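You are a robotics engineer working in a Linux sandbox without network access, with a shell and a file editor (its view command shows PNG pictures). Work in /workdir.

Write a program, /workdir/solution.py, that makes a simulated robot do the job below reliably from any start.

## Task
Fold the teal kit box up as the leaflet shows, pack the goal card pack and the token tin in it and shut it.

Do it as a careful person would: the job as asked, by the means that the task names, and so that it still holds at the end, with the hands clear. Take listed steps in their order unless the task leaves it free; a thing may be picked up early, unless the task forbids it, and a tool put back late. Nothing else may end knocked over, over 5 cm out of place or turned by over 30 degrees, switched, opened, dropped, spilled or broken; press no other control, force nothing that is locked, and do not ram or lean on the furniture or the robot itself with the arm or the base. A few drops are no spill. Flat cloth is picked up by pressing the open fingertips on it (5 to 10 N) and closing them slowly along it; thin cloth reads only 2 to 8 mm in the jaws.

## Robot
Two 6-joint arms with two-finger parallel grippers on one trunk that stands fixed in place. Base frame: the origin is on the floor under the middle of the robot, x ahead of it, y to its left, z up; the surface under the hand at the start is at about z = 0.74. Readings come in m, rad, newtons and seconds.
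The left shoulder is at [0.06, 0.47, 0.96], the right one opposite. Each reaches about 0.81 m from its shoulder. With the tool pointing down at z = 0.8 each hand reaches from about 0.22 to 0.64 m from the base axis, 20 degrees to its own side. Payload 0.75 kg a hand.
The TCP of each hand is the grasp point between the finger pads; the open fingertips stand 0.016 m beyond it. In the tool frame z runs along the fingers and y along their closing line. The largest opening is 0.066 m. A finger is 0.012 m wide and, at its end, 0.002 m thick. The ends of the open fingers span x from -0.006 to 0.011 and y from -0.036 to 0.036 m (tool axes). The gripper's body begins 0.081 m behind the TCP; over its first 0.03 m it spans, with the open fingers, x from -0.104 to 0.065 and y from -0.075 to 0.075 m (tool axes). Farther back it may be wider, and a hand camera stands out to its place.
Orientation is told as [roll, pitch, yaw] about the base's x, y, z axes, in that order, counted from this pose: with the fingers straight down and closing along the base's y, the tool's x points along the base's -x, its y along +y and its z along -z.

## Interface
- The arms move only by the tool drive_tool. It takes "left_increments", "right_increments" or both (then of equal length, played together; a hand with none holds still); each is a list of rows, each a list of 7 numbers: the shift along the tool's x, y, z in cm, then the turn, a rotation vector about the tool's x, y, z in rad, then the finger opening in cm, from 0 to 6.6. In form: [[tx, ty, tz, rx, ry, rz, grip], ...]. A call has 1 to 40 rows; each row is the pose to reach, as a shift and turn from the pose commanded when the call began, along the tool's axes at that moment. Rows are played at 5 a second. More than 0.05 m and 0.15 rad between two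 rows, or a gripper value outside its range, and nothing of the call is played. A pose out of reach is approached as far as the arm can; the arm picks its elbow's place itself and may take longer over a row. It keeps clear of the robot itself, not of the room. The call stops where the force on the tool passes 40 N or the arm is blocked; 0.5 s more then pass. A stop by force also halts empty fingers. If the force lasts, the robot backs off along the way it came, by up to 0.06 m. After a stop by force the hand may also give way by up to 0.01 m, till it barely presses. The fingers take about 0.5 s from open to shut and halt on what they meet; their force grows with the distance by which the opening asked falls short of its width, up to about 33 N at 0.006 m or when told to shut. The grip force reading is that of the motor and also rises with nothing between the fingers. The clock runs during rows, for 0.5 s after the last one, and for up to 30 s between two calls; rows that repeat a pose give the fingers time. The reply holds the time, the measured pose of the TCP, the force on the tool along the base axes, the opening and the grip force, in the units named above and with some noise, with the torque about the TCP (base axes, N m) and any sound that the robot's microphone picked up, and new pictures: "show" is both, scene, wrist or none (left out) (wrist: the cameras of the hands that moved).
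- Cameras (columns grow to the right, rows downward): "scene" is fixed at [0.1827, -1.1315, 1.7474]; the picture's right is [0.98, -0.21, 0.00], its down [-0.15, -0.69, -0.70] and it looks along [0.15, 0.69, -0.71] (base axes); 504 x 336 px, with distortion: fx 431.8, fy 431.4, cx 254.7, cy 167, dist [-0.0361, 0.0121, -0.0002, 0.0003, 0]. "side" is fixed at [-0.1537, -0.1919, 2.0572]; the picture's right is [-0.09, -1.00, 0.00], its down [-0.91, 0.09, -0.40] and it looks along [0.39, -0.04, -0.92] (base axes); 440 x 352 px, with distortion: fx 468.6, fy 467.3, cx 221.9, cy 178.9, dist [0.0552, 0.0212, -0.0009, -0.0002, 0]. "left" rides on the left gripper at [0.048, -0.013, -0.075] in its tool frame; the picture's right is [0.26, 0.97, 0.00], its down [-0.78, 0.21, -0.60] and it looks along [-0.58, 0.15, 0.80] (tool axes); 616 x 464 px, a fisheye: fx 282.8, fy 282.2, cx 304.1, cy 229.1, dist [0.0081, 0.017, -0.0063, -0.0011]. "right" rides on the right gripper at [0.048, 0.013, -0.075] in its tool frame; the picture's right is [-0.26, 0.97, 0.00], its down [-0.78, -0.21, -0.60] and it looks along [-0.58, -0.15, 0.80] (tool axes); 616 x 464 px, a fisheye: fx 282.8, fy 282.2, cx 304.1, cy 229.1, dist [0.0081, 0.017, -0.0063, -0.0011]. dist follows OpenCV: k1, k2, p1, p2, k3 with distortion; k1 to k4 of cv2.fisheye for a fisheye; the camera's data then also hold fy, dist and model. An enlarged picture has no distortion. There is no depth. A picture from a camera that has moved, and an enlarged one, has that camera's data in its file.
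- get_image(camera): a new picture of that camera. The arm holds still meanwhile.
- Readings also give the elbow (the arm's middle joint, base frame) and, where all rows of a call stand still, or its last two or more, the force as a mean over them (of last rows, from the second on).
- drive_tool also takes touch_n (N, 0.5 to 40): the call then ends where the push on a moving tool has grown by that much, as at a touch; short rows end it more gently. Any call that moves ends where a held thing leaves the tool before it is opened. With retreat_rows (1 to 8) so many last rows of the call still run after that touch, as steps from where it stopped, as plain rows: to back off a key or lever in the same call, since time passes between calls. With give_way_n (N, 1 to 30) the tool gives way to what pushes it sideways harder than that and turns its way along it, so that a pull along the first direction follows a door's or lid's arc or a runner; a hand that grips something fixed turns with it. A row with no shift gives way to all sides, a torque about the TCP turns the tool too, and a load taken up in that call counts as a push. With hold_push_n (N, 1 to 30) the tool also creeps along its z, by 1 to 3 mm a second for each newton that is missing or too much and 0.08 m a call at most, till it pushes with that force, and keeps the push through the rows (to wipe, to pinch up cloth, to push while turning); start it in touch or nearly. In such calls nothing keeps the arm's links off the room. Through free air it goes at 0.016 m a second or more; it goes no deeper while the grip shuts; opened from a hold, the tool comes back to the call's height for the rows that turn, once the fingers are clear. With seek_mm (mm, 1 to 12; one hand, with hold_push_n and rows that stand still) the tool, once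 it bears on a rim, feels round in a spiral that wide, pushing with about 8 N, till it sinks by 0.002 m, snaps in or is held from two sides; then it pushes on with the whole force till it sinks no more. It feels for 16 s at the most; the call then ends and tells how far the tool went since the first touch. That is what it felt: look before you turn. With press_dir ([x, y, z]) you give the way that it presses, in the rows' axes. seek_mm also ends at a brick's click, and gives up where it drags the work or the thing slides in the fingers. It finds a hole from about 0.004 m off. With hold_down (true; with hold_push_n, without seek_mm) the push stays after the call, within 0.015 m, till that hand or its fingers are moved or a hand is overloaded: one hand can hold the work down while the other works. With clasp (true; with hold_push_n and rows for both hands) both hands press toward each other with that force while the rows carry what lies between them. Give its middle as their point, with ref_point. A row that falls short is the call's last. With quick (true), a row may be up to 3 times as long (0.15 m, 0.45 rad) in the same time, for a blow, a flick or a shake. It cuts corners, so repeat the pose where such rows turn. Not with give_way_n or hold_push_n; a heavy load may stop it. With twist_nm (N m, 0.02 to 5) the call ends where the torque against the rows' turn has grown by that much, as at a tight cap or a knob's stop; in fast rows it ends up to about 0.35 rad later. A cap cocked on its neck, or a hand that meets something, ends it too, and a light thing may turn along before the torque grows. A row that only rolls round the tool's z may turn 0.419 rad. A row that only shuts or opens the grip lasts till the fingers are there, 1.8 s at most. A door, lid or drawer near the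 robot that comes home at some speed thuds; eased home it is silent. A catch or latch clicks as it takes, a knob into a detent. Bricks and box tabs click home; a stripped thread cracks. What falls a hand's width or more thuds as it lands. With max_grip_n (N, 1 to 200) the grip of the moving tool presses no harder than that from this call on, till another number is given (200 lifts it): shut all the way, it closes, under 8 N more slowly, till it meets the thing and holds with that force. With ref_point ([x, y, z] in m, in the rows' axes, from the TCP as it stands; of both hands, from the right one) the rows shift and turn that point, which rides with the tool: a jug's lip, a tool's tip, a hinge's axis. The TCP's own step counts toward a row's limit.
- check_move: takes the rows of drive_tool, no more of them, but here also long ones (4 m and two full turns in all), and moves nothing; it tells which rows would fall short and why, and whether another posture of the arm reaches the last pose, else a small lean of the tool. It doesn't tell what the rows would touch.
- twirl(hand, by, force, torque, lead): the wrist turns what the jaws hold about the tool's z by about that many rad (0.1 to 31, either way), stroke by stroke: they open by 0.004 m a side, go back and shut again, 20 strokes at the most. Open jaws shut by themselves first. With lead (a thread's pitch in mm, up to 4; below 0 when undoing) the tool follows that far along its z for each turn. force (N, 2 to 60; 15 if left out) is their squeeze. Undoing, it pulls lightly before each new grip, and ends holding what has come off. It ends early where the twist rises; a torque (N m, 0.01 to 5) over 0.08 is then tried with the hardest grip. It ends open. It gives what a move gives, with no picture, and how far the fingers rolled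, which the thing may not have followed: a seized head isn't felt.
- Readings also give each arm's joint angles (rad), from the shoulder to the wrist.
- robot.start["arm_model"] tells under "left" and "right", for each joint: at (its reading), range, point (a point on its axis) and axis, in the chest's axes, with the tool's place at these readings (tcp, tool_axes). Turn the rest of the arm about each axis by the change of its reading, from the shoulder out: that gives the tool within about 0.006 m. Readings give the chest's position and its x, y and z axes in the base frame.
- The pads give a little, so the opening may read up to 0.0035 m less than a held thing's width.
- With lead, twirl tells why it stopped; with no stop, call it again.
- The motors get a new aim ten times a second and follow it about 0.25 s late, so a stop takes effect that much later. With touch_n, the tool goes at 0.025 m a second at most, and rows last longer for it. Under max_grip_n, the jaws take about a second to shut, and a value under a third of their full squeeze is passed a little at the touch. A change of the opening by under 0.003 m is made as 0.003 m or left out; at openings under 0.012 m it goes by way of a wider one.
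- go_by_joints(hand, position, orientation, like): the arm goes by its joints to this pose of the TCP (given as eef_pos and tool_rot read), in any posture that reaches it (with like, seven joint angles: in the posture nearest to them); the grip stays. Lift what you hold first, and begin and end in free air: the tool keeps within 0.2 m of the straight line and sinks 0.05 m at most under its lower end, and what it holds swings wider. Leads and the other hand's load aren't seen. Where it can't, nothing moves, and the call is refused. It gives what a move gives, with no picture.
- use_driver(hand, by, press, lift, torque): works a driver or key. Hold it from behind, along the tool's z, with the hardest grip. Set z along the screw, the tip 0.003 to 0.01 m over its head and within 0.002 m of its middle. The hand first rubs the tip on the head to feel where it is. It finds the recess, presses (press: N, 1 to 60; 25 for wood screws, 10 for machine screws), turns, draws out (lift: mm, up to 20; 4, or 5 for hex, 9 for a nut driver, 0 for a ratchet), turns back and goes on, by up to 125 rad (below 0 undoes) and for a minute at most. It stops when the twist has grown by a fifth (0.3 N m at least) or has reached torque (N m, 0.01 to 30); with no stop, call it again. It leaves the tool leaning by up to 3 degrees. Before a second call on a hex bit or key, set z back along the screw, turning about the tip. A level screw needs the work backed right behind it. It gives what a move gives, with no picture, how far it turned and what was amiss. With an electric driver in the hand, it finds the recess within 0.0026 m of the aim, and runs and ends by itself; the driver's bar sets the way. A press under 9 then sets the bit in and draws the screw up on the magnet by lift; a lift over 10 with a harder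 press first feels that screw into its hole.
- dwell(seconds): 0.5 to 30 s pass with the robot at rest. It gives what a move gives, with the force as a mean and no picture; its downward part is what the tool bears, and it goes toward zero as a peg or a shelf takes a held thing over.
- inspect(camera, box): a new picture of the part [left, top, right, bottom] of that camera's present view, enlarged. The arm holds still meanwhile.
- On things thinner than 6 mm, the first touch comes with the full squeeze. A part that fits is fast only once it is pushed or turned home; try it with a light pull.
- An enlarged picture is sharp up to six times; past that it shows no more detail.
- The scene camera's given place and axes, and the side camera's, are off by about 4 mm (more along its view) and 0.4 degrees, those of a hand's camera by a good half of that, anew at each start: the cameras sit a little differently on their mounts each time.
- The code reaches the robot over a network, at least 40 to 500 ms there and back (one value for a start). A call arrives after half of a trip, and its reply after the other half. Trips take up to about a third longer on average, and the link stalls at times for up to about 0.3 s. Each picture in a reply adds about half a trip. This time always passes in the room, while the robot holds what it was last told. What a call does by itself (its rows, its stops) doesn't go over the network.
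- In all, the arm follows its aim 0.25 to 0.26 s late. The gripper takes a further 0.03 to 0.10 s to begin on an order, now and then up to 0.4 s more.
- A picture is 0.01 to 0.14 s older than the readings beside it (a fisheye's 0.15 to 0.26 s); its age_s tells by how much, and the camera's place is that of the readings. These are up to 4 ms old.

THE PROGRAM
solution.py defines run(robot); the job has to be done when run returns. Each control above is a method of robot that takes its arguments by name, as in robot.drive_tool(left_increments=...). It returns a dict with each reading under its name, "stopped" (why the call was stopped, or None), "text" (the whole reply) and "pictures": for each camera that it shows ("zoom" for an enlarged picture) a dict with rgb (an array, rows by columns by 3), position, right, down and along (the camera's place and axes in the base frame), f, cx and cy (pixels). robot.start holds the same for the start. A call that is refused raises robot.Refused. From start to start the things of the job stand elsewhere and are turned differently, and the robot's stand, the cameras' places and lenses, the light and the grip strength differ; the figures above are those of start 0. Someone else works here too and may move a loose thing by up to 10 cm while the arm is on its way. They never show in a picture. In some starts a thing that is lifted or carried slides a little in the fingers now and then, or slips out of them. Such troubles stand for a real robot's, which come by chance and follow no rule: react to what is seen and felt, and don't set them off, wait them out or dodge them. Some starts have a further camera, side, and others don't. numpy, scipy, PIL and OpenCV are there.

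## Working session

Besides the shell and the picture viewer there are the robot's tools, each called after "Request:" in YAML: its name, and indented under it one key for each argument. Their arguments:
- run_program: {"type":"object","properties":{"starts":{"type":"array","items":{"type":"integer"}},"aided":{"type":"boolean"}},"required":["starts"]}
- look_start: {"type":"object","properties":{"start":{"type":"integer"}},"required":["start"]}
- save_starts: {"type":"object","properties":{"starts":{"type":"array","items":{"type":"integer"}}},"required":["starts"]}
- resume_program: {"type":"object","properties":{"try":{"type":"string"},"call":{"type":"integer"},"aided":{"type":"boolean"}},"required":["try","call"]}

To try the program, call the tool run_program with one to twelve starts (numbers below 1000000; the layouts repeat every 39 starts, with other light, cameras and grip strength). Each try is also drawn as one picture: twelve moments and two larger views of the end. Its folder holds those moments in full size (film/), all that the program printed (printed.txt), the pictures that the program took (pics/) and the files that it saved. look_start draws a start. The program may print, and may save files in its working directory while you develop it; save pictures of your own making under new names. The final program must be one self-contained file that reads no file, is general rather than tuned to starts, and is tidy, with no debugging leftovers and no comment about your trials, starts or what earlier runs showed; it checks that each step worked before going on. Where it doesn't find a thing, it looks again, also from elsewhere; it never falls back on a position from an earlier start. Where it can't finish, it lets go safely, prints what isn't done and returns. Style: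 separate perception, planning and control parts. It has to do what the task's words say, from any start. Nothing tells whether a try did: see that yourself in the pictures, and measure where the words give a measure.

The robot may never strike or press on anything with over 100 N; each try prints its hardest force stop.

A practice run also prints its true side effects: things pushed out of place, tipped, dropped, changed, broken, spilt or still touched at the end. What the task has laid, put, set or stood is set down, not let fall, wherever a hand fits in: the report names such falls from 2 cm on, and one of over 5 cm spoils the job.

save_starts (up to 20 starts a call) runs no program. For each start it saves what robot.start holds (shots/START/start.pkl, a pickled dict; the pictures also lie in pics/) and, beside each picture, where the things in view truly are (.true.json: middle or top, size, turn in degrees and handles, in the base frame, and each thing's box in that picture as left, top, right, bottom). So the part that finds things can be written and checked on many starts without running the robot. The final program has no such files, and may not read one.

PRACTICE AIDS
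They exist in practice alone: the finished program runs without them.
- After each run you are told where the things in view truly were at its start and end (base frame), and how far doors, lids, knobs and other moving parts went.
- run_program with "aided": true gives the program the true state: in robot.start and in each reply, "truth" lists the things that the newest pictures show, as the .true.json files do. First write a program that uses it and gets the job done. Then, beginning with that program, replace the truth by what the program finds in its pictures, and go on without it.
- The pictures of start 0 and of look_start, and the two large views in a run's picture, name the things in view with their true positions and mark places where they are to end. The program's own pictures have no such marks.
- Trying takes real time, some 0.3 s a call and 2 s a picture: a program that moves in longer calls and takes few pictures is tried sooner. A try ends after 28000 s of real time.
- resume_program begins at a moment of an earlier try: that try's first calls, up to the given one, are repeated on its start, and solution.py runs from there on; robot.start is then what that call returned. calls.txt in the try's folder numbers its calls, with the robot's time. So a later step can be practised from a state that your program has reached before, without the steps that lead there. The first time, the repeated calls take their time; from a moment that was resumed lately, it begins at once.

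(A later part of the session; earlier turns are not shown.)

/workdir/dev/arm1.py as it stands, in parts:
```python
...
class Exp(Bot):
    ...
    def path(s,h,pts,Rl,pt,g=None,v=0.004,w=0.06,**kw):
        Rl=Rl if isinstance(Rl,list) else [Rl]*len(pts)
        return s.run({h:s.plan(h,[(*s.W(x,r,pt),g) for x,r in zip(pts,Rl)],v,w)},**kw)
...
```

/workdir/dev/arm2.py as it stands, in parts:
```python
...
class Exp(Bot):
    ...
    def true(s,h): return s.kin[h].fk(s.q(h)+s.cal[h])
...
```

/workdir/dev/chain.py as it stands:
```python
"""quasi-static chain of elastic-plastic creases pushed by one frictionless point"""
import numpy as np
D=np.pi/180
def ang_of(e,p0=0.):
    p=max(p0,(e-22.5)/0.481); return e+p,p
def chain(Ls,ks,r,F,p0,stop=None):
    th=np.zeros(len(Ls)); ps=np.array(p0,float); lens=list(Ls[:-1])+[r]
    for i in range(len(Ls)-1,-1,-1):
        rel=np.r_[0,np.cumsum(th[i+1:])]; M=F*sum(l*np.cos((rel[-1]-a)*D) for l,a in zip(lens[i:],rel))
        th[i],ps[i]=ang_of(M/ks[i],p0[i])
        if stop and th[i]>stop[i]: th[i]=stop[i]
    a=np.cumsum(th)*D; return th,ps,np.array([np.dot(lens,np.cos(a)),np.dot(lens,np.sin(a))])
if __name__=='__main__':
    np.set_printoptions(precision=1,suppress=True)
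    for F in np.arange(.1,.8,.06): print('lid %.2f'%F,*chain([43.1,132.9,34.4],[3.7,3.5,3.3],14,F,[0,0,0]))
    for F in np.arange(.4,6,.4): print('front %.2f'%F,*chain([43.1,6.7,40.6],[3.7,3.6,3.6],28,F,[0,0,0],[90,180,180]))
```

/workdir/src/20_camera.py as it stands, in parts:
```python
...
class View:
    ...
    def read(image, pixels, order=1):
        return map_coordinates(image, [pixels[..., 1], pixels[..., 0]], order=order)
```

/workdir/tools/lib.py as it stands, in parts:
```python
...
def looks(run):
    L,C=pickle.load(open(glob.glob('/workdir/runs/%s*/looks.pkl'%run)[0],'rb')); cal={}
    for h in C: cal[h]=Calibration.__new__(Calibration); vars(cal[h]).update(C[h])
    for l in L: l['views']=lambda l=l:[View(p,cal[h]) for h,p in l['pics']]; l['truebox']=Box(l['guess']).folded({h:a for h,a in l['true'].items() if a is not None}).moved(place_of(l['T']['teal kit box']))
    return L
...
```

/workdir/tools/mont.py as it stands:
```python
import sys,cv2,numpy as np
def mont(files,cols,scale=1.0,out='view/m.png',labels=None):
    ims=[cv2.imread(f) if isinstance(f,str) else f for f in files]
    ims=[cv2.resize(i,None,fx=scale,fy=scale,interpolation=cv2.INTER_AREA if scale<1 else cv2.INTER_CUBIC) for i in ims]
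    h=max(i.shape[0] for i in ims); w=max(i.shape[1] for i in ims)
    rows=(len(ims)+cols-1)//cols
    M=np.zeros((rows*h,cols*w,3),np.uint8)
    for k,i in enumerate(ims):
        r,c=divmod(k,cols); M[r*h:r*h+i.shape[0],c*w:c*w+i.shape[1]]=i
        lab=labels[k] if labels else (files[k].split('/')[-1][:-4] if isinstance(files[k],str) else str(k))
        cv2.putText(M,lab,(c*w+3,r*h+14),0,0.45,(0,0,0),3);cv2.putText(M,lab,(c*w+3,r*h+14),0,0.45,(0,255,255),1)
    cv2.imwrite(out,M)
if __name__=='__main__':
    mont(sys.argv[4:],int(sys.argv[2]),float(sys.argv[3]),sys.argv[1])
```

```bash
cd /workdir; sed -n 75,146p dev/steps.py; ls runs | tail -8; ls runs/060_start0 runs/060_start0/film; tail -5 runs/060_start0/calls.txt | cut -c1-600
```

```text
def follow(b,h,steps,S,lim=6):
    """steps: (tag, W) with model forces; trims the load between them"""
    res=np.zeros(3)
    for tag,w in steps:
        w.F=np.array(w.F,float)+res
        b.move(**{h:[w],OTHER[h]:[W(F=(-.5*w.F[0],-.5*w.F[1],-PRESS))]}); S('%s w%.0f res %s'%(tag,b.last[h+'_width']*1000,res))
        res+=0.6*b.missing(h); res*=min(1,lim/(np.linalg.norm(res)+1e-9))
def fchain(th0,th1,th2,r):
    d=lambda a: np.array([0,-np.cos(a*D),np.sin(a*D)]); psi=th0+th1+th2
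    return np.array([0,-71.6,1.35])+43.1*d(th0)+6.7*d(th0+th1)+r*d(psi), np.array([0,np.sin(psi*D),np.cos(psi*D)])
MY=120
def front1(b):
    S=lambda t: b.st(t,(L,Rt),*FN); b.setbox(); P=(3,-33,16); A=att(0,0,57); down,up=rock(b)
    b.move(left=down,right=[W((0,-170,110),att(0,0,20),P,66,w=0.13),W((0,-205,70),A,w=0.13)]); S('rocked'); b.angles.update(rock=13,lid=18)
    b.go(Rt,W((0,-200,38),v=12),W((0,-141,28),v=10)); b.pic('right'); S('in'); b.angles.update(rock=0,lid=23)
    b.go(L,*up,W((0,170,130))); S('rest')
    b.go(Rt,*[W((0,-141,28),A,(3,-w/2,16),w) for w in(55,44,33,22,12)],W((0,-141,28),A,(3,-1,16),0,n=4)); S('pinch %.1f'%(b.last['right_width']*1000))
    def way(a,c,d,f=1): return W(fchain(a,c,d,19.6)[0],att(0,0,90-a-c-d),(3,0,16),F=(0,0,-f*MY/43),v=4,w=0.1)
    for k in((8,28,16),(3,50,20),(2,75,22),(2,95,22)): b.go(Rt,way(*k)); S(str(k))
    b.pic('right'); S('top')
    b.go(Rt,way(2,75,12,.5),way(2,52,4,0),W(g=30,n=3)); S('open')
    b.go(Rt,W(b.aim(Rt)+[0,-25,40],v=10)); b.pic('right'); S('free')
def front2(b,r=29,r2=30):
    S=lambda t: b.st(t,(L,Rt),*FN); b.setbox(); P=(3,-33,16); A=att(0,0,57); down,up=rock(b)
    b.move(left=down,right=[W((0,-175,110),A,P,66,w=0.13),W((0,-175,70))]); S('rocked'); b.angles.update(rock=13,lid=18)
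    b.go(Rt,W((0,-98,18),v=10)); b.pic('right'); S('in'); b.angles.update(rock=0,lid=23)
    b.go(L,*up,W(FH+[0,0,80],FA,(3,0,16),0,w=0.13),W(FH+[0,0,28],v=12),W(FH,v=4),W(F=(0,0,-PRESS))); S('held')
    hinge=np.array([0,-71.6,1.35])
    def wall(t): e=np.array([0,-np.cos(t*D),np.sin(t*D)]); n=np.array([0,np.sin(t*D),np.cos(t*D)]); return hinge+r2*e-2*n,n
    follow(b,Rt,[('up %d'%t,W(wall(t)[0],F=wall(t)[1]*3.4*el(t)/r2,v=4)) for t in(45,60,75,88)],S,3); b.pic('right')
    def way(th1,th2,z2):
        c,n=fchain(90,th1,th2,r); c=c-1.35*n; f2=np.array([0,-73,z2]); d=c-f2; tau=np.arctan2(d[2],d[1])/D
        F=min(MY,3.6*max(0,th2-54))/r*n; arm=c-hinge; F=F+[0,max(0,MY+20-(F[1]*arm[2]-F[2]*arm[1]))/z2,0]
        return W((c+f2)/2,att(0,0,tau),(3,0,16),np.linalg.norm(d),F=F,v=4,w=0.1)
    w=way(0,50,30); w.g=58; w.at=w.at+w.R[:,1]*(58-44)/2
    steps=[('over',w)]+[(str(k),way(*k)) for k in((0,60,30),(3,75,30))]
    follow(b,Rt,steps,S,3); b.pic('right')
def front3(b):
    S=lambda t: b.st(t+' w%.1f f%.1f'%(b.last['right_width']*1000,b.last['right_finger_force']),(L,Rt),*FN,'left side')
    b.angles.update({'front wall':90,'wall top':90,'inner wall':90})
    for v,z,tau,F in((-59,40,32,6),(-59,34,22,8),(-60,28,14,10),(-62,22,8,10),(-65,17,4,10),(-68,13,0,10)):
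        b.move(right=[W((0,v,z),att(0,0,tau),g=0,F=(0,1,-F),v=2,w=0.05)],left=[W(F=(0,0,-PRESS))],max_grip_n=4); S(str(z))
    b.pic('right'); b.mark('f3')
    for n in(10,20): b.go(Rt,W(g=0,n=6),max_grip_n=n); S('squeeze %d'%n)
    b.pic('right')
    b.move(right=[W(F=(0,0,0)),W(g=30,n=4)],left=[W(F=(0,0,-PRESS))],max_grip_n=200); S('open'); b.pic('right')
    b.move(right=[W(b.aim(Rt)+[0,0,80],v=12)],left=[W(F=(0,0,0)),W(FH+[0,0,80],v=12)]); b.pic('right'); S('done')
def front4(b):
    S=lambda t: b.st(t+' w%.1f f%.1f'%(b.last['right_width']*1000,b.last['right_finger_force']),(L,Rt),*FN,'left side')
    for n in(20,25,33,33):
        r=b.go(Rt,W(g=0,n=6),max_grip_n=n); S('squeeze %d'%n)
        b.go(Rt,W(g=r['right_width']*1000+6,n=3)); S('ease')
    b.pic('right')
    b.go(Rt,W(g=0,n=6),max_grip_n=33); S('squeeze'); b.mark('f5')
    b.go(Rt,W(F=(0,0,-22))); S('down')
    b.move(right=[W(F=(0,0,0)),W(g=30,n=4)],left=[W(F=(0,0,-PRESS))],max_grip_n=200); S('open'); b.pic('right')
    b.move(right=[W(b.aim(Rt)+[0,0,80],v=12)],left=[W(F=(0,0,0)),W(FH+[0,0,80],v=12)]); b.pic('right'); S('done')
def front5(b,u=-68):
    S=lambda t: b.st(t+' w%.1f f%.1f'%(b.last['right_width']*1000,b.last['right_finger_force']),(L,Rt),*FN,'left side')
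    b.angles.update({'front wall':90,'wall top':90,'inner wall':90})
    A=lean(-90,25,180); P=(3,0,16); b.go(L,W(F=(0,0,0)),W(FH+[0,10,60],v=12),W((0,100,90)),W((u,100,95),A,P,0,w=0.12)); b.go(Rt,W(g=12,n=3)); b.go(Rt,W((-9,-68,6),lean(0,20,0),F=(0,0,0),n=3)); b.go(Rt,W(g=0,n=5),max_grip_n=25); S('leant')
    b.move(left=[W((u,-68,75)),W((u,-68,54),v=8)]); b.pic('left'); S('above')
    b.go(L,W((u,-68,47),v=2),W(F=(0,0,-6))); S('6')
    b.go(Rt,W(g=0,n=5),max_grip_n=12); S('grip 12')
    b.go(L,W((u,-68,45),F=(0,0,-12))); S('12')
    b.go(Rt,W(g=12,n=4)); S('ease')
    b.go(Rt,W(g=0,n=5),max_grip_n=20); S('grip 20')
    b.go(L,W(F=(0,0,-20))); S('20'); b.pic('left')
    b.go(Rt,W(g=30,n=4),max_grip_n=200); S('open')
    b.go(L,W(F=(0,0,0)),W((u,-68,85),v=10),W((u,40,100))); S('off')
    b.go(Rt,W((-9,-68,90),v=12)); b.pic('right'); S('done')
TRAY={'left side':88,'right side':88,'front wall':90,'wall top':90,'inner wall':90,**{a+' front ear':90 for a in('left','right')},**{a+' back ear':74 for a in('left','right')}}
053_start0
054_start0
055_start0
056_start0
057_start0
058_start0
059_start0
060_start0
runs/060_start0:
calls.txt
film
film.png
looks.pkl
marks.pkl
out.txt
pics
printed.txt
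solution.py

runs/060_start0/film:
00_769s.png
01_769s.png
02_769s.png
03_769s.png
04_769s.png
05_769s.png
06_801s.png
07_801s.png
08_801s.png
09_801s.png
10_801s.png
11_801s.png
346 798.1 s get_image
347 799.0 s drive_tool
348 799.1 s get_image
349 800.9 s drive_tool
350 800.9 s get_image
```

```bash
cd /workdir; cat runs/060_start0/out.txt | cut -c1-220; ls runs/ | head -70 | tr '\n' ' '; grep -rhi "click" runs/*/printed.txt runs/*/out.txt runs/*/calls.txt 2>/dev/null | cut -c1-200 | head
```

```text
  act m12 more 0
    778.8 l(0 140 110)e(-1 -1 -1)f(0 0 0)w0 F(1 0 4)g25 r(50 -175 90)e(-1 1 0)f(0 0 0)w65 F(0 0 2)g0 fw=0 wt=0 iw=54 Ffe=81 Nfe=81 Fs=? (383 39 -7 z1 t0)
    782.4 l(0 154 7)e(-1 1 -2)f(0 0 -2)w0 F(1 -1 4)g25 fw=0 wt=0 iw=54 Ffe=81 Nfe=81 Fs=? (384 44 -6 z29 t14)
    785.3 r(50 -98 18)e(-1 1 0)f(0 0 0)w65 F(-3 -4 4)g0 fw=0 wt=0 iw=54 Ffe=81 Nfe=? Fs=71 (384 44 -6 z31 t15)
    788.0 l(0 140 75)e(1 1 1)f(0 0 0)w0 F(1 -1 -5)g26 fw=0 wt=0 iw=54 Ffe=82 Nfe=81 Fs=71 (384 41 -6 z16 t7)
    792.2 l(-6 34 2)e(1 -3 3)f(0 0 -15)w0 F(-2 0 18)g25 fw=18 wt=1 iw=54 Ffe=82 Nfe=81 Fs=71 (386 37 -6 z4 t3)
    793.5 r(50 -90 17)e(5 -1 2)f(0 3 3)w66 F(-4 -10 2)g0 l(-6 34 2)e(2 -2 1)f(0 -1 -15)w0 F(-1 1 18)g25 fw=42 wt=1 iw=54 Ffe=82 Nfe=81 Fs=71 (388 38 -5 z0 t0)
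    794.6 r(50 -85 21)e(5 -1 1)f(-1 4 2)w66 F(4 -5 -8)g0 l(-6 34 2)e(2 -1 1)f(0 -2 -15)w0 F(1 1 17)g26 fw=52 wt=1 iw=54 Ffe=82 Nfe=81 Fs=71 (388 39 -5 z0 t0)
    796.0 r(50 -81 24)e(1 2 2)f(-1 5 1)w66 F(5 -4 -8)g0 l(-6 34 2)e(2 -2 1)f(1 -3 -15)w0 F(-3 4 17)g26 fw=68 wt=1 iw=54 Ffe=82 Nfe=81 Fs=71 (388 39 -5 z0 t0)
    797.0 r(50 -76 25)e(-7 5 1)f(-2 5 0)w66 F(-5 -9 3)g1 l(-6 34 2)e(2 -1 1)f(1 -3 -15)w0 F(-2 3 17)g25 fw=87 wt=1 iw=54 Ffe=88 Nfe=90 Fs=71 (388 39 -5 z0 t0)
    798.1 r(50 -49 75)e(-13 10 4)f(0 7 0)w59 F(5 4 -7)g1 l(-6 34 2)e(2 -2 1)f(0 -4 -15)w0 F(1 4 18)g26 fw=86 wt=0 iw=53 Ffe=88 Nfe=88 Fs=71 (388 39 -5 z0 t0)
    799.0 r(50 -49 75)e(-8 7 4)f(1 5 -1)w59 F(4 0 -6)g1 l(-6 34 2)e(2 -2 1)f(0 -4 -15)w0 F(1 3 18)g25 fw=80 wt=1 iw=54 Ffe=86 Nfe=86 Fs=71 (388 39 -5 z0 t0)
   keys 800.9 [('stopped in row 3 (right hand)', 'the held thing left the tool; the commanded pose is now the ')]
    800.9 r(50 -44 69)e(1 0 -1)f(1 2 -2)w55 F(-1 -2 1)g0 l(-6 34 2)e(2 -2 1)f(0 -2 -15)w0 F(-2 2 5)g25 fw=76 wt=4 iw=73 Ffe=84 Nfe=84 Fs=71 (388 39 -5 z0 t0)
EXC Stopped('stopped in row 3 (right hand): the held thing left the tool; the commanded pose is now the measured one') [('first', 3), ('act', 55), ('act', 8), ('lock_front', 205), ('strain', 86), ('move', 55), ('play', 5
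t 801 wall 44 cpu 5 calls 24
002_start0 003_start0 004_start0 005_start0 006_start0 007_start0 008_start0 009_start0 010_start0 011_start0 012_start0 013_start0 014_start0 015_start0 016_start0 017_start0 018_start0 019_start0 020_start0 021_start0 022_start0 023_start0 024_start0 025_start0 026_start0 027_start0 028_start0 029_start0 030_start0 031_start0 032_start0 033_start0 034_start0 035_start0 036_start0 037_start0 038_start0 039_start0 040_start0 041_start0 042_start0 043_start0 044_start0 045_start0 046_start0 047_start0 047_start12 047_start15 047_start16 047_start18 047_start2 047_start5 047_start6 047_start9 048_start0 049_start0 050_start0 051_start0 052_start0 053_start0 054_start0 055_start0 056_start0 057_start0 058_start0 059_start0 060_start0 
```

```bash
cd /workdir; for r in 032 033 034 035; do echo == $r; ls runs/${r}_start0 | tr '\n' ' '; cat runs/${r}_start0/out.txt 2>/dev/null | cut -c1-230 | tail -24; done
```

```text
== 032
calls.txt film film.png log.pkl out.txt pics printed.txt solution.py state.pkl resume 264.2 264.2
rocked l [ -2.8 155.    4.7] e[-2.8  0.6 -2.2] F[ 0  1 -3] r [  -1.  -174.2   69.9] e[-1.   0.8 -0.1] F[-1  0 -3] fw=0.0 wt=1.3 iw=54.1 rfe=73.7 lfe=74.1 rs=80.7? box 0 4 29 y3 t14
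in l [ -3.  155.2   4.3] e[-3.   0.8 -2.6] F[ 1 -2 -2] r [  0.3 -97.4  19.8] e[0.3 0.6 1.8] F[ 4  3 -3] fw=0.0 wt=1.3 iw=54.1 rfe=73.7 lfe=74.1 rs=80.7? box 0 5 32 y3 t15
held l [35.1 29.3  6.1] e[ 0.1 -0.7  4.1] F[  1   3 -21] r [  1.  -97.1  17.7] e[ 1.   0.9 -0.3] F[3 1 0] fw=19.7 wt=1.3 iw=54.0 rfe=73.7 lfe=74.1 rs=80.7 box 1 0 6 y3 t4
up 45 w66 res [0. 0. 0.] l [35.3 29.4  6. ] e[ 0.3 -0.6  4. ] F[  2  -1 -21] r [ -0.9 -93.2  19.5] e[-0.9  1.  -1.7] F[0 4 9] fw=30.0 wt=1.3 iw=54.0 rfe=73.7 lfe=74.1 rs=80.7 box 0 1 4 y2 t2
up 60 w66 res [-0.3 -0.8  1. ] l [35.1 29.9  4.8] e[ 0.1 -0.1  2.8] F[  2  -1 -22] r [ -1.  -89.4  23.4] e[-1.  -1.1 -2.9] F[ 0  4 11] fw=45.4 wt=1.3 iw=54.0 rfe=75.7 lfe=76.6 rs=78.5 box 0 1 3 y2 t2
up 75 w66 res [-0.4 -0.9  2. ] l [35.1 30.4  4.7] e[0.1 0.4 2.7] F[  0  -1 -24] r [ -1.6 -79.4  29. ] e[-1.6  1.9 -0.8] F[-2  4 10] fw=69.1 wt=1.3 iw=54.0 rfe=82.8 lfe=83.3 rs=75.1 box 0 1 3 y2 t1
up 88 w66 res [-0.6 -1.6  2.5] l [33.9 30.2  3.6] e[-1.1  0.2  1.6] F[ -2   0 -22] r [ -2.5 -70.   34.7] e[-2.5  4.6  3.5] F[ 3  7 -1] fw=90.0 wt=1.3 iw=54.0 rfe=89.6 lfe=89.6 rs=75.1 box 0 1 1 y2 t0
over w58 res [0. 0. 0.] l [34.7 30.8  3.6] e[-0.3  0.8  1.6] F[  1  -3 -22] r [ -3.4 -54.9  59. ] e[-3.4  4.7  3.4] F[-1  4 -4] fw=92.9 wt=1.2 iw=54.0 rfe=100.3 lfe=101.6 rs=74.9 box 0 1 1 y2 t0
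(0, 60, 30) w42 res [ 0.2 -0.6 -0.7] l [35.1 30.7  3.6] e[0.1 0.7 1.6] F[ -1   0 -23] r [ -1.  -58.6  49.5] e[-1.   2.8  1.8] F[0 1 5] fw=89.3 wt=1.2 iw=55.4 rfe=89.4 lfe=89.4 rs=74.6 box 0 1 1 y2 t0
(3, 75, 30) w38 res [ 0.1 -1.2 -0.9] l [34.4 30.4  3.4] e[-0.6  0.4  1.4] F[  1   0 -22] r [  0.1 -60.7  44.8] e[ 0.1 -1.1  0.8] F[0 0 1] fw=88.1 wt=3.8 iw=71.4 rfe=89.1 lfe=89.0 rs=74.7 box 0 1 1 y2 t0
(6, 90, 29) w35 res [ 0.6 -0.4 -1.7] l [34.4 30.   3.6] e[-0.6  0.   1.6] F[  3  -1 -20] r [  0.1 -58.4  41.5] e[0.1 0.5 2.1] F[  5   5 -11] fw=90.9 wt=4.8 iw=80.4 rfe=95.0 lfe=92.4 rs=75.5 box 0 2 1 y2 t0
(9, 105, 27) w31 res [0. 0. 0.] l [34.5 30.2  3.5] e[-0.5  0.2  1.5] F[  3  -1 -21] r [  0.3 -56.7  42. ] e[0.3 2.9 7.6] F[  9  12 -16] fw=91.3 wt=7.8 iw=83.6 rfe=96.0 lfe=93.3 rs=76.8 box 0 2 1 y2 t0
(14, 118, 25) w28 res [ 0.6  0.8 -2.8] l [35.2 30.5  3.4] e[0.2 0.5 1.4] F[  3  -4 -22] r [  0.9 -56.8  41.6] e[ 0.9  4.6 11.8] F[ 10  17 -21] fw=91.2 wt=7.1 iw=89.7 rfe=95.4 lfe=92.8 rs=78.3 box 0 2 1 y2 t0
(25, 125, 23) w26 res [ 0.5  0.7 -2.9] l [35.2 30.5  3.4] e[0.2 0.5 1.4] F[  0  -3 -22] r [  0.5 -57.6  39.9] e[ 0.5  6.2 14. ] F[ 10  22 -23] fw=90.8 wt=3.0 iw=101.3 rfe=93.0 lfe=90.8 rs=79.7 box 0 2 1 y2 t0
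(45, 120, 21) w24 res [ 0.5  0.6 -2.9] l [35.3 31.3  3.1] e[0.3 1.3 1.1] F[  0  -4 -23] r [  1.4 -58.2  39.1] e[ 1.4  7.7 16.4] F[ 13  25 -25] fw=90.7 wt=4.5 iw=105.4 rfe=90.8 lfe=90.3 rs=80.1 box 0 2 1 y2 t0
squeezed 21.8 17.6 l [35.2 31.1  3.2] e[0.2 1.1 1.2] F[  0  -4 -23] r [  1.3 -59.1  38.4] e[ 1.3  8.9 20.4] F[  9  15 -23] fw=90.7 wt=14.2 iw=107.3 rfe=91.2 lfe=91.1 rs=81.4 box 0 2 1 y2 t0
pushed l [35.2 31.1  3.2] e[0.2 1.1 1.2] F[  0  -4 -22] r [  1.5 -60.4  37.2] e[ 1.5  7.6 19.2] F[  3   4 -27] fw=90.7 wt=12.9 iw=112.9 rfe=90.8 lfe=90.8 rs=82.2 box 0 2 1 y2 t0
open l [35.2 30.5  3.4] e[0.2 0.5 1.4] F[  2   0 -23] r [  0.9 -58.2  29.1] e[ 0.9  9.8 11.1] F[-1 -2 -9] fw=90.5 wt=13.3 iw=117.2 rfe=90.5 lfe=90.5 rs=83.3 box 0 2 1 y2 t0
done l [35.7 28.3 82.9] e[ 0.7 -1.7  0.9] F[-1  1  6] r [  1.2 -65.9 100.4] e[1.2 2.1 2.4] F[-5 -7  2] fw=50.3 wt=1.3 iw=66.0 rfe=79.4 lfe=80.8 rs=80.6 box 1 11 2 y2 t0
mark f2 298.3 wall 54
== 033
calls.txt film film.png log.pkl out.txt pics printed.txt solution.py state.pkl resume 264.2 264.2
rocked l [ -2.8 155.    4.7] e[-2.8  0.6 -2.2] F[ 0  1 -3] r [  -1.  -174.2   69.9] e[-1.   0.8 -0.1] F[-1  0 -3] fw=0.0 wt=1.3 iw=54.1 rfe=73.7 lfe=74.1 rs=80.7? box 0 4 29 y3 t14
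in l [ -3.  155.2   4.3] e[-3.   0.8 -2.6] F[ 1 -2 -2] r [  0.4 -96.8  19.4] e[0.4 1.2 1.4] F[ 4  3 -3] fw=0.0 wt=1.3 iw=54.1 rfe=73.7 lfe=74.1 rs=80.7? box 0 5 32 y3 t15
held l [35.5 28.   6.6] e[ 0.5 -2.   4.6] F[ -1   5 -21] r [  0.4 -97.5  16.4] e[ 0.4  0.5 -1.6] F[3 1 0] fw=20.5 wt=1.3 iw=54.0 rfe=73.7 lfe=74.1 rs=80.7 box 1 -1 6 y3 t3
up 45 w66 res [0. 0. 0.] l [35.  28.7  5.2] e[ 0.  -1.3  3.2] F[  2   0 -21] r [ -1.4 -94.1  18.4] e[-1.4  0.1 -2.8] F[-1  3  9] fw=30.5 wt=1.3 iw=54.0 rfe=73.7 lfe=74.1 rs=80.7 box 0 0 4 y2 t2
up 60 w66 res [-0.2 -0.6  1.2] l [34.1 29.3  3.8] e[-0.9 -0.7  1.8] F[  1   0 -21] r [ -0.7 -88.1  23.4] e[-0.7  0.3 -2.9] F[ 0  3 11] fw=50.8 wt=1.3 iw=54.0 rfe=77.1 lfe=77.9 rs=77.4 box 0 0 2 y2 t1
up 75 w66 res [-0.6 -1.4  2.6] l [34.3 29.7  3.8] e[-0.7 -0.3  1.8] F[  2   0 -20] r [ -1.  -79.7  28.7] e[-1.   1.6 -1.1] F[-1  3 12] fw=71.1 wt=1.3 iw=54.0 rfe=83.5 lfe=83.9 rs=75.1 box 0 1 2 y2 t1
up 88 w66 res [-0.7 -1.6  2.4] l [34.3 29.7  3.8] e[-0.7 -0.3  1.8] F[  2  -4 -21] r [ -3.2 -70.8  33.3] e[-3.2  3.8  2.1] F[ 2  7 -2] fw=90.2 wt=1.3 iw=54.0 rfe=89.8 lfe=89.8 rs=75.1 box 0 1 1 y2 t0
over w58 res [0. 0. 0.] l [34.9 29.3  4.2] e[-0.1 -0.7  2.2] F[  2  -4 -22] r [ -2.  -54.2  59.8] e[-2.   4.   3.3] F[-1  4 -3] fw=93.6 wt=1.3 iw=54.0 rfe=103.4 lfe=105.0 rs=75.0 box 0 1 1 y2 t0
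(0, 60, 30) w46 res [ 0.1 -0.6 -0.6] l [34.4 29.2  4.3] e[-0.6 -0.8  2.3] F[ -1   0 -23] r [ -1.  -57.6  49.5] e[-1.   2.5  1.1] F[-1  3  5] fw=89.7 wt=1.3 iw=55.5 rfe=89.5 lfe=89.5 rs=74.6 box -1 2 1 y1 t0
(3, 75, 30) w42 res [-0.1 -1.3 -0.5] l [33.9 29.8  3.7] e[-1.1 -0.2  1.7] F[  1   0 -23] r [ -1.  -57.8  46.5] e[-1.   0.3  2.2] F[-1  1  2] fw=89.7 wt=2.9 iw=68.3 rfe=89.5 lfe=89.5 rs=74.8 box -1 2 1 y1 t0
mark f2 285.3 wall 27
40 w31.0 f12.0 l [34.5 29.6  4.1] e[-0.5 -0.4  2.1] F[ -1   2 -21] r [  0.1 -57.   42.6] e[0.1 2.  2.6] F[  7  10 -13] fw=90.0 wt=3.0 iw=86.9 rfe=89.6 lfe=89.6 rs=76.1 ls=76.2 box -1 2 1 y1 t0
34 w29.5 f2.5 l [34.4 30.   3.6] e[-0.6  0.   1.6] F[ -2   3 -21] r [  0.1 -56.2  41.3] e[0.1 2.8 7.3] F[  8  10 -18] fw=90.9 wt=8.1 iw=90.3 rfe=91.4 lfe=91.4 rs=77.7 ls=77.7 box -1 2 1 y1 t0
28 w27.7 f0.9 l [34.5 30.2  3.5] e[-0.5  0.2  1.5] F[ -1   4 -21] r [  0.3 -57.1  40. ] e[ 0.3  2.9 12. ] F[ 10  12 -22] fw=90.8 wt=10.7 iw=95.0 rfe=91.4 lfe=91.4 rs=78.9 ls=78.9 box 0 2 1 y1 t0
22 w26.6 f3.1 l [34.5 30.2  3.5] e[-0.5  0.2  1.5] F[ -1   3 -22] r [  1.1 -56.8  37.8] e[ 1.1  5.2 15.8] F[  8  11 -25] fw=90.8 wt=13.9 iw=101.4 rfe=91.4 lfe=91.4 rs=80.4 ls=80.4 box 0 2 1 y1 t0
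17 w26.8 f4.2 l [34.5 30.2  3.5] e[-0.5  0.2  1.5] F[ -1   3 -22] r [  1.4 -57.   34.7] e[ 1.4  8.  17.7] F[  9  13 -26] fw=90.8 wt=16.3 iw=104.9 rfe=91.4 lfe=91.4 rs=81.3 ls=81.3 box 0 2 1 y1 t0
13 w27.1 f4.3 l [34.7 30.2  3.5] e[-0.3  0.2  1.5] F[ -1   3 -21] r [  1.6 -56.5  32.4] e[ 1.6 11.5 19.4] F[  7  11 -26] fw=90.7 wt=20.1 iw=107.6 rfe=91.4 lfe=91.4 rs=82.3 ls=82.3 box 0 2 1 y1 t0
mark f3 294.5 wall 43
squeeze 10 w24.0 f8.3 l [34.7 30.2  3.5] e[-0.3  0.2  1.5] F[ -1   2 -22] r [  1.4 -58.2  26.9] e[ 1.4  9.8 13.9] F[  4   6 -21] fw=90.6 wt=28.0 iw=112.4 rfe=91.3 lfe=91.3 rs=84.1 ls=84.1 box 0 2 1 y1 t0
squeeze 20 w18.7 f17.0 l [34.7 30.2  3.5] e[-0.3  0.2  1.5] F[ -1   2 -22] r [  0.8 -61.6  21.7] e[0.8 6.4 8.7] F[  3   3 -19] fw=89.5 wt=37.6 iw=117.4 rfe=89.5 lfe=89.5 rs=85.7 ls=85.7 box 0 2 1 y1 t0
open w30.6 f0.6 l [35.  29.9  4.5] e[-0.  -0.1  2.5] F[ -1   2 -22] r [  0.  -62.3  17.3] e[0.  5.7 4.3] F[ 0 -1 -4] fw=89.0 wt=36.4 iw=115.7 rfe=89.4 lfe=89.4 rs=86.8 ls=86.8 box 0 2 1 y1 t0
done w30.4 f0.2 l [36.2 30.5 81.5] e[ 1.2  0.5 -0.5] F[0 1 4] r [  0.6 -67.7  94.2] e[0.6 0.3 1.2] F[-2 -2  5] fw=50.5 wt=19.8 iw=66.8 rfe=79.5 lfe=80.9 rs=80.6 ls=82.4 box 0 5 2 y2 t0
mark f4 303.1 wall 58
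== 034
calls.txt film film.png log.pkl out.txt pics printed.txt solution.py state.pkl resume 294.5 294.5
squeeze 20 w24.0 f18.6 l [34.7 30.2  3.5] e[-0.3  0.2  1.5] F[ -1   3 -21] r [  1.9 -58.3  28.3] e[ 1.9  9.7 15.3] F[  4   4 -23] fw=90.3 wt=22.8 iw=115.0 rfe=90.5 lfe=90.5 rs=83.8 ls=83.8 box 0 2 1 y1 t0
ease w30.8 f3.8 l [35.  29.9  4.5] e[-0.  -0.1  2.5] F[ -1   3 -21] r [ -8.  -56.3  11. ] e[-8.  11.7 -2. ] F[ 2  0 -5] fw=89.5 wt=25.3 iw=117.8 rfe=89.5 lfe=89.5 rs=84.6 ls=84.6 box -1 2 1 y1 t0
squeeze 25 w19.1 f19.2 l [34.6 29.5  4.5] e[-0.4 -0.5  2.5] F[ -1   3 -20] r [ -8.7 -61.7   3.9] e[-8.7  6.3 -9.1] F[-1 -3  0] fw=90.4 wt=36.3 iw=125.0 rfe=89.8 lfe=89.8 rs=86.3 ls=86.3 box -1 1 1 y2 t0
ease w25.7 f1.6 l [34.6 29.5  4.5] e[-0.4 -0.5  2.5] F[ -1   2 -21] r [ -8.7 -61.7   3.9] e[-8.7  6.3 -9.1] F[-1 -3 -2] fw=90.3 wt=32.5 iw=124.1 rfe=89.7 lfe=89.7 rs=86.5 ls=86.6 box -1 1 1 y2 t0
squeeze 33 w9.7 f32.5 l [34.6 29.5  4.5] e[-0.4 -0.5  2.5] F[  0   2 -21] r [ -8.3 -67.2   1.6] e[ -8.3   0.8 -11.4] F[ 1  2 -5] fw=90.7 wt=54.2 iw=122.9 rfe=90.0 lfe=90.0 rs=87.2 ls=87.2 box -1 0 1 y2 t0
ease w16.3 f0.6 l [34.  30.1  4. ] e[-1.   0.1  2. ] F[  0   3 -21] r [ -9.3 -66.    1.6] e[ -9.3   2.  -11.4] F[ 1  0 -2] fw=90.4 wt=49.6 iw=120.9 rfe=89.8 lfe=89.8 rs=87.3 ls=87.3 box -1 0 1 y2 t0
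squeeze 33 w8.1 f32.7 l [34.1 30.3  3.9] e[-0.9  0.3  1.9] F[  0   2 -22] r [ -9.  -68.1   1.1] e[ -9.   -0.1 -11.9] F[ 0  0 -7] fw=90.6 wt=58.0 iw=121.2 rfe=89.9 lfe=89.9 rs=87.5 ls=87.5 box -1 1 1 y2 t0
ease w14.3 f0.9 l [34.1 30.3  3.9] e[-0.9  0.3  1.9] F[  1   2 -22] r [ -8.8 -66.1   1.6] e[ -8.8   1.9 -11.4] F[ 2  3 -2] fw=90.3 wt=52.3 iw=120.0 rfe=89.8 lfe=89.8 rs=87.5 ls=87.5 box -1 1 1 y2 t0
squeeze w8.1 f33.2 l [34.5 30.6  3.9] e[-0.5  0.6  1.9] F[  1   2 -22] r [ -9.5 -67.2   1.1] e[ -9.5   0.8 -11.9] F[ 1  1 -3] fw=90.6 wt=58.0 iw=121.2 rfe=89.9 lfe=89.9 rs=87.6 ls=87.6 box 0 1 1 y2 t0
mark f5 310.1 wall 23
down w8.1 f32.9 l [34.5 30.6  3.9] e[-0.5  0.6  1.9] F[ -1   4 -21] r [ -9.5 -67.2   1.1] e[ -9.5   0.8 -11.9] F[ -3  -5 -14] fw=90.6 wt=58.3 iw=121.0 rfe=89.9 lfe=89.9 rs=87.6 ls=87.6 box 0 1 1 y2 t0
open w30.6 f1.2 l [34.5 30.6  3.9] e[-0.5  0.6  1.9] F[  0   2 -21] r [ -7.5 -65.9   3.4] e[-7.5  2.1 -9.6] F[2 0 3] fw=89.0 wt=47.3 iw=112.9 rfe=89.5 lfe=89.5 rs=87.4 ls=87.5 box 0 1 1 y2 t0
done w30.1 f0.1 l [35.5 29.5 81.5] e[ 0.5 -0.5 -0.5] F[1 0 5] r [ -0.  -68.   94.3] e[-0.  -0.   1.3] F[-2 -3  4] fw=50.6 wt=31.4 iw=72.5 rfe=79.5 lfe=80.9 rs=80.6 ls=82.4 box 0 1 2 y3 t0
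mark f6 316.1 wall 34
== 035
calls.txt film film.png log.pkl out.txt pics printed.txt solution.py state.pkl resume 310.1 310.1
leant w8.4 f23.5 l [-67.6  98.5  93.6] e[ 0.4 -1.5 -1.4] F[ 1 -4 -1] r [ -8.6 -68.8   3.4] e[ 0.4 -0.8 -2.6] F[-5 -5 -1] fw=90.6 wt=58.6 iw=120.7 rfe=89.9 lfe=89.9 rs=87.6 ls=87.6 box 0 1 2 y3 t0
above w8.4 f23.7 l [-69.8 -64.6  49.7] e[-1.8  3.4 -4.3] F[ 2 -6 -3] r [ -8.9 -68.5   3.5] e[ 0.1 -0.5 -2.5] F[-4 -4 -1] fw=90.6 wt=59.0 iw=120.4 rfe=89.9? lfe=89.9 rs=87.6 ls=87.6 box 0 1 2 y3 t0
6 w8.4 f22.8 l [-69.8 -66.2  46.8] e[-1.8  1.8 -0.2] F[  1  -7 -14] r [ -9.  -68.5   3.2] e[ 0.  -0.5 -2.8] F[-2 -4 -2] fw=90.6 wt=59.4 iw=120.0 rfe=89.9? lfe=90.0 rs=87.7 ls=87.7 box 0 1 2 y3 t1
grip 12 w8.4 f23.0 l [-69.4 -65.9  46.3] e[-1.4  2.1 -0.7] F[  1  -8 -12] r [ -8.1 -69.2   3.2] e[ 0.9 -1.2 -2.8] F[-4 -3 -2] fw=90.6 wt=59.7 iw=119.7 rfe=89.9? lfe=90.0 rs=87.7 ls=87.7 box 0 1 2 y3 t1
12 w8.4 f23.0 l [-69.3 -66.6  46.7] e[-1.3  1.4  1.7] F[  0  -4 -21] r [ -8.1 -69.2   3.2] e[ 0.9 -1.2 -2.8] F[-2 -4 -2] fw=90.6 wt=59.9 iw=119.5 rfe=89.9? lfe=90.0 rs=87.7 ls=87.7 box 0 0 2 y3 t1
ease w12.3 f0.1 l [-69.5 -66.2  46.2] e[-1.5  1.8  1.2] F[ -2  -3 -19] r [-10.  -68.    3.2] e[-1.  -0.  -2.8] F[ 3  4 -1] fw=89.7 wt=70.7 iw=106.4 rfe=89.9? lfe=89.6 rs=88.2 ls=88.2 box 0 0 2 y3 t0
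grip 20 w8.4 f23.5 l [-68.8 -66.   46. ] e[-0.8  2.   1. ] F[ -1  -2 -20] r [ -9.8 -69.4   2.9] e[-0.8 -1.4 -3.1] F[-8 -8 -6] fw=89.9 wt=71.9 iw=108.3 rfe=89.9? lfe=89.6 rs=88.3 ls=88.3 box -1 0 2 y3 t0
!! 330.6 None ["left hand out of reach, approached as far as the arm can: row 1 (row 1: the arm would meet the robot's body; short by 0.004 m and 0.017 rad)"]
20 w8.4 f23.3 l [-69.3 -66.3  46.1] e[-1.3  1.7  1.1] F[ -1  -4 -24] r [ -9.2 -68.8   3.8] e[-0.2 -0.8 -2.2] F[-8 -8 -4] fw=89.9 wt=72.1 iw=108.2 rfe=89.9? lfe=89.6 rs=88.3 ls=88.3 box -1 0 2 y3 t0
open w30.4 f0.1 l [-69.2 -65.6  44.6] e[-1.2  2.4 -0.4] F[  0  -3 -21] r [ -9.4 -69.6   4.5] e[-0.4 -1.6 -1.5] F[ 6  7 -2] fw=89.4 wt=81.0 iw=98.0 rfe=89.9? lfe=89.5 rs=88.6 ls=88.6 box -1 1 2 y3 t0
off w30.4 f0.1 l [-63.5  36.4 108.4] e[ 4.5 -3.6  8.4] F[-2  8  3] r [ -9.5 -69.7   3.7] e[-0.5 -1.7 -2.3] F[6 7 0] fw=89.4 wt=80.9 iw=98.0 rfe=89.9? lfe=89.5 rs=88.6 ls=88.6 box -1 -1 2 y4 t0
done w30.4 f0.1 l [-63.7  36.4 108.7] e[ 4.3 -3.6  8.7] F[-2  8  2] r [ -7.1 -67.9  91.6] e[1.9 0.1 1.6] F[-4 -5  4] fw=89.4 wt=80.9 iw=98.0 rfe=89.9? lfe=89.5 rs=88.6 ls=88.6 box -1 -1 2 y4 t0
mark f7 337.5 wall 43
```

```bash
cd /workdir; python3 -c "
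import json
T=json.load(open('shots/0/pics/000_scene.true.json')) if __import__('os').path.exists('shots/0/pics/000_scene.true.json') else None
import glob
print(glob.glob('shots/0/*')+glob.glob('shots/0/pics/*'))
for t in (T if isinstance(T,list) else T.get('things',[])): print(json.dumps(t)[:330])
"
```

```text
['shots/0/start.pkl', 'shots/0/pics', 'shots/0/pics/000_scene.png', 'shots/0/pics/000_left.json', 'shots/0/pics/000_left.png', 'shots/0/pics/000_side.true.json', 'shots/0/pics/000_scene.json', 'shots/0/pics/000_scene.true.json', 'shots/0/pics/000_right.true.json', 'shots/0/pics/000_right.png', 'shots/0/pics/000_left.true.json', 'shots/0/pics/000_side.json', 'shots/0/pics/000_right.json', 'shots/0/pics/000_side.png']
{"name": "teal kit box", "centre": [0.326, -0.105, 0.741], "size": [0.168, 0.143, 0.003], "yaw": -3.0, "tilt": 0, "foot_top_z": [0.74, 0.743], "box": [206, 144, 261, 179]}
{"name": "goal card pack", "centre": [0.554, -0.119, 0.749], "size": [0.056, 0.086, 0.019], "yaw": -78.0, "tilt": 0, "foot_top_z": [0.74, 0.759], "box": [284, 141, 310, 163]}
{"name": "teal kit box inside", "top": [0.326, -0.103, 0.743], "size": [0.141, 0.106], "yaw": -3.0}
{"name": "token tin", "centre": [0.527, 0.025, 0.749], "size": [0.054, 0.054, 0.019], "yaw": -111.0, "tilt": 0, "foot_top_z": [0.74, 0.759], "box": [274, 120, 289, 133]}
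{"name": "teal kit box inner wall", "centre": [0.319, -0.247, 0.741], "handles": [[0.318, -0.26, 0.741]], "moves": "turns", "axis": [-1.0, 0.05, 0.0], "pivot": [0.32, -0.226, 0.741], "now": 0.0, "shut_open": [90.0, 0.0], "box": [211, 184, 264, 200]}
{"name": "teal kit box wall top", "centre": [0.32, -0.223, 0.741], "moves": "turns", "axis": [-1.0, 0.05, 0.0], "pivot": [0.32, -0.219, 0.741], "now": -0.0, "shut_open": [90.0, 0.0], "box": [211, 183, 262, 189]}
{"name": "teal kit box front wall", "centre": [0.321, -0.198, 0.741], "moves": "turns", "axis": [-1.0, 0.05, 0.0], "pivot": [0.322, -0.176, 0.741], "now": -0.0, "shut_open": [90.0, 0.0], "box": [208, 173, 263, 189]}
{"name": "teal kit box right front ear", "centre": [0.426, -0.206, 0.741], "handles": [[0.421, -0.226, 0.741]], "moves": "turns", "axis": [-1.0, 0.05, 0.0], "pivot": [0.429, -0.179, 0.741], "now": -0.0, "shut_open": [90.0, 0.0], "box": [261, 170, 275, 184]}
{"name": "teal kit box lid", "centre": [0.336, 0.076, 0.741], "moves": "turns", "axis": [1.0, -0.05, 0.0], "pivot": [0.332, 0.009, 0.741], "now": 0.0, "shut_open": [90.0, 0.0], "box": [202, 115, 247, 140]}
{"name": "teal kit box back wall", "centre": [0.331, -0.012, 0.741], "moves": "turns", "axis": [1.0, -0.05, 0.0], "pivot": [0.33, -0.033, 0.741], "now": -0.0, "shut_open": [90.0, 0.0], "box": [205, 136, 254, 149]}
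{"name": "teal kit box left front ear", "centre": [0.216, -0.194, 0.741], "handles": [[0.224, -0.216, 0.741]], "moves": "turns", "axis": [-1.0, 0.05, 0.0], "pivot": [0.216, -0.167, 0.741], "now": -0.0, "shut_open": [90.0, 0.0], "box": [196, 178, 209, 192]}
{"name": "teal kit box right lid wing", "centre": [0.432, 0.074, 0.741], "handles": [[0.443, 0.083, 0.741]], "moves": "turns", "axis": [-0.05, -1.0, 0.0], "pivot": [0.415, 0.072, 0.741], "now": 0.0, "shut_open": [90.0, 0.0]}
{"name": "box leaflet", "centre": [0.529, -0.475, 0.873], "size": [0.42, 0.193, 0.265], "yaw": -90.0, "tilt": 0, "foot_top_z": [0.74, 1.005], "box": [275, 118, 399, 315]}
{"name": "teal kit box right back ear", "centre": [0.436, -0.018, 0.741], "handles": [[0.433, 0.0, 0.741]], "moves": "turns", "axis": [1.0, -0.05, 0.0], "pivot": [0.436, -0.043, 0.741], "now": 0.0, "shut_open": [90.0, 0.0]}
{"name": "teal kit box lid flap", "centre": [0.34, 0.159, 0.741], "handles": [[0.341, 0.169, 0.741]], "moves": "turns", "axis": [1.0, -0.05, 0.0], "pivot": [0.339, 0.142, 0.741], "now": 0.0, "shut_open": [90.0, 0.0], "box": [204, 107, 239, 116]}
{"name": "teal kit box left lid wing", "centre": [0.241, 0.084, 0.741], "handles": [[0.23, 0.094, 0.741]], "moves": "turns", "axis": [0.05, 1.0, 0.0], "pivot": [0.257, 0.08, 0.741], "now": 0.0, "shut_open": [90.0, 0.0], "box": [194, 118, 206, 140]}
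```

```bash
cd /workdir; cut -c1-200 runs/058_start0/out.txt | grep -v "^    " | head -60; python3 - <<'E'
import pickle
exec(open('/workdir/tools/lib.py').read())
L,_=pickle.load(open('runs/058_start0/looks.pkl','rb'))
for l in L: print(round(l['t']),{k[:9]:(None if v is None else round(v)) for k,v in l['true'].items() if 'side' in k or 'ear' in k})
E
```

```text
1 raise the far side
  slide to (320 38 -24)
  119 see (342 32 -9) moved (22 -6 15) true(346 33 -9 z1 t0) n837
  slide to (320 38 -24)
  142 see (337 32 -12) moved (17 -6 12) true(340 33 -12 z1 t0) n858
  slide to (320 38 -24)
  164 see (333 33 -15) moved (13 -5 9) true(337 34 -15 z1 t0) n873
  slide to (320 38 -24)
  188 see (331 33 -17) moved (11 -5 7) true(334 34 -17 z1 t0) n857
  act m9 more 0
  232 see (331 35 -17) moved (1 2 0) true(335 36 -16 z1 t0) Fs=81/81 n837
2 raise the near side
  slide to (376 52 18)
  253 see (376 45 11) moved (0 -7 -7) true(379 46 11 z1 t0) n804
  slide to (376 52 18)
Trying again: stopped in row 1 (left hand): the force on the tool passed its limit at 44 N (the readings are from after the stop); the commanded pose is now the measured one
  283 see (376 55 17) moved (0 10 6) true(379 56 17 z1 t0) n783
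  act m3 more 0
  326 see (379 61 18) moved (3 6 1) true(383 62 18 z1 t0) Ns=80/79 Nbe=0/-7 n737
3 turn in the far back ear
  act m8 more 0
  361 see (379 60 18) moved (0 -1 0) true(382 62 18 z1 t0) Fbe=88/87 n759
4 turn in the near back ear
  slide to (376 108 -42)
  385 see (404 92 -17) moved (28 -16 25) true(407 93 -16 z1 t0) Ns=82/66 n699
  slide to (376 108 -42)
  411 see (405 96 -25) moved (29 -12 17) true(408 98 -24 z1 t0) n832
  slide to (376 108 -42)
  435 see (395 97 -29) moved (19 -11 13) true(399 99 -29 z1 t0) n832
  slide to (376 108 -42)
  459 see (391 99 -32) moved (15 -9 10) true(395 100 -32 z1 t0) n843
  slide to (376 108 -42)
  483 see (388 100 -34) moved (12 -8 8) true(392 102 -34 z1 t0) n830
  slide to (376 108 -42)
  508 see (386 103 -36) moved (10 -5 6) true(390 104 -36 z1 t0) n807
  slide to (376 108 -42)
  533 see (384 103 -37) moved (8 -5 5) true(388 105 -37 z1 t0) n807
  act m5 more 0
  565 see (384 103 -37) moved (0 -1 0) true(388 105 -37 z1 t0) Nbe=89/89 n745
5 turn in the far front ear
  act m16 more 0
  600 see (385 103 -37) moved (0 0 0) true(388 105 -37 z1 t0) Ffe=82/81 n756
6 turn in the near front ear
  slide to (376 66 18)
  624 see (388 70 -1) moved (12 4 -19) true(391 72 -1 z1 t0) n811
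  slide to (376 66 18)
  647 see (393 67 10) moved (17 1 -8) true(397 69 10 z1 t0) n845
  act m0 more 0
  680 see (394 66 10) moved (0 -1 0) true(397 68 10 z1 t0) Nfe=82/81 n794
7 crease the inner wall
  slide to (376 10 -12)
Trying again: stopped in row 2 (right hand): the force on the tool passed its limit at 41 N (the readings are from after the stop); the commanded pose is now the measured one
  710 see (386 12 -7) moved (-8 -54 -17) true(390 14 -7 z1 t0) n847
  act m11 more 0
  742 see (388 15 -6) moved (2 3 0) true(392 16 -6 z1 t0) iw=55/54 n805
8 lock the front wall
  slide to (376 38 -6)
Trying again: stopped in row 1 (left hand): the force on the tool passed its limit at 44 N (the readings are from after the stop); the commanded pose is now the measured one
  771 see (379 38 -7) moved (-9 22 -1) true(383 39 -7 z1 t0) n772
  act m17 more 0
119 {'far side': 0, 'far front': 0, 'far back ': None, 'near side': 0, 'near fron': 0, 'near back': 0, 'near wing': 0}
142 {'far side': 0, 'far front': 0, 'far back ': 0, 'near side': 0, 'near fron': 0, 'near back': 0, 'near wing': 0}
164 {'far side': 0, 'far front': 0, 'far back ': 0, 'near side': 0, 'near fron': 0, 'near back': 0, 'near wing': 0}
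188 {'far side': 0, 'far front': 0, 'far back ': 0, 'near side': 0, 'near fron': 0, 'near back': 0, 'near wing': 0}
232 {'far side': 82, 'far front': -5, 'far back ': -8, 'near side': None, 'near fron': 0, 'near back': 1, 'near wing': 0}
253 {'far side': 81, 'far front': -5, 'far back ': -8, 'near side': 1, 'near fron': 0, 'near back': 1, 'near wing': 0}
283 {'far side': 81, 'far front': -5, 'far back ': -8, 'near side': 1, 'near fron': 0, 'near back': None, 'near wing': 0}
326 {'far side': 81, 'far front': -5, 'far back ': -8, 'near side': 80, 'near fron': -1, 'near back': -7, 'near wing': 0}
361 {'far side': 74, 'far front': -5, 'far back ': 88, 'near side': 80, 'near fron': -1, 'near back': -7, 'near wing': 0}
385 {'far side': 74, 'far front': -5, 'far back ': 88, 'near side': 67, 'near fron': -2, 'near back': -7, 'near wing': 0}
411 {'far side': 74, 'far front': -5, 'far back ': 88, 'near side': 67, 'near fron': -2, 'near back': -7, 'near wing': 0}
435 {'far side': 74, 'far front': -5, 'far back ': 87, 'near side': 67, 'near fron': -2, 'near back': -7, 'near wing': 0}
459 {'far side': 74, 'far front': -5, 'far back ': 87, 'near side': 67, 'near fron': -2, 'near back': -7, 'near wing': 0}
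483 {'far side': 74, 'far front': -5, 'far back ': 87, 'near side': 67, 'near fron': -2, 'near back': -7, 'near wing': 0}
508 {'far side': 74, 'far front': -5, 'far back ': 87, 'near side': 67, 'near fron': -2, 'near back': -7, 'near wing': 0}
533 {'far side': 74, 'far front': -5, 'far back ': 87, 'near side': 67, 'near fron': -2, 'near back': -7, 'near wing': 0}
565 {'far side': 74, 'far front': -5, 'far back ': 87, 'near side': 69, 'near fron': -2, 'near back': 90, 'near wing': 0}
600 {'far side': 71, 'far front': 82, 'far back ': 87, 'near side': 69, 'near fron': -2, 'near back': 90, 'near wing': 0}
624 {'far side': None, 'far front': 82, 'far back ': 87, 'near side': None, 'near fron': -2, 'near back': 90, 'near wing': 0}
647 {'far side': None, 'far front': 82, 'far back ': 87, 'near side': 69, 'near fron': -2, 'near back': 90, 'near wing': 0}
680 {'far side': 71, 'far front': 82, 'far back ': 87, 'near side': 69, 'near fron': 82, 'near back': 90, 'near wing': 0}
710 {'far side': 71, 'far front': 81, 'far back ': 87, 'near side': 69, 'near fron': 82, 'near back': 90, 'near wing': 0}
742 {'far side': None, 'far front': 81, 'far back ': 87, 'near side': None, 'near fron': 81, 'near back': 89, 'near wing': 0}
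771 {'far side': None, 'far front': 81, 'far back ': 87, 'near side': None, 'near fron': 81, 'near back': 89, 'near wing': 0}
```

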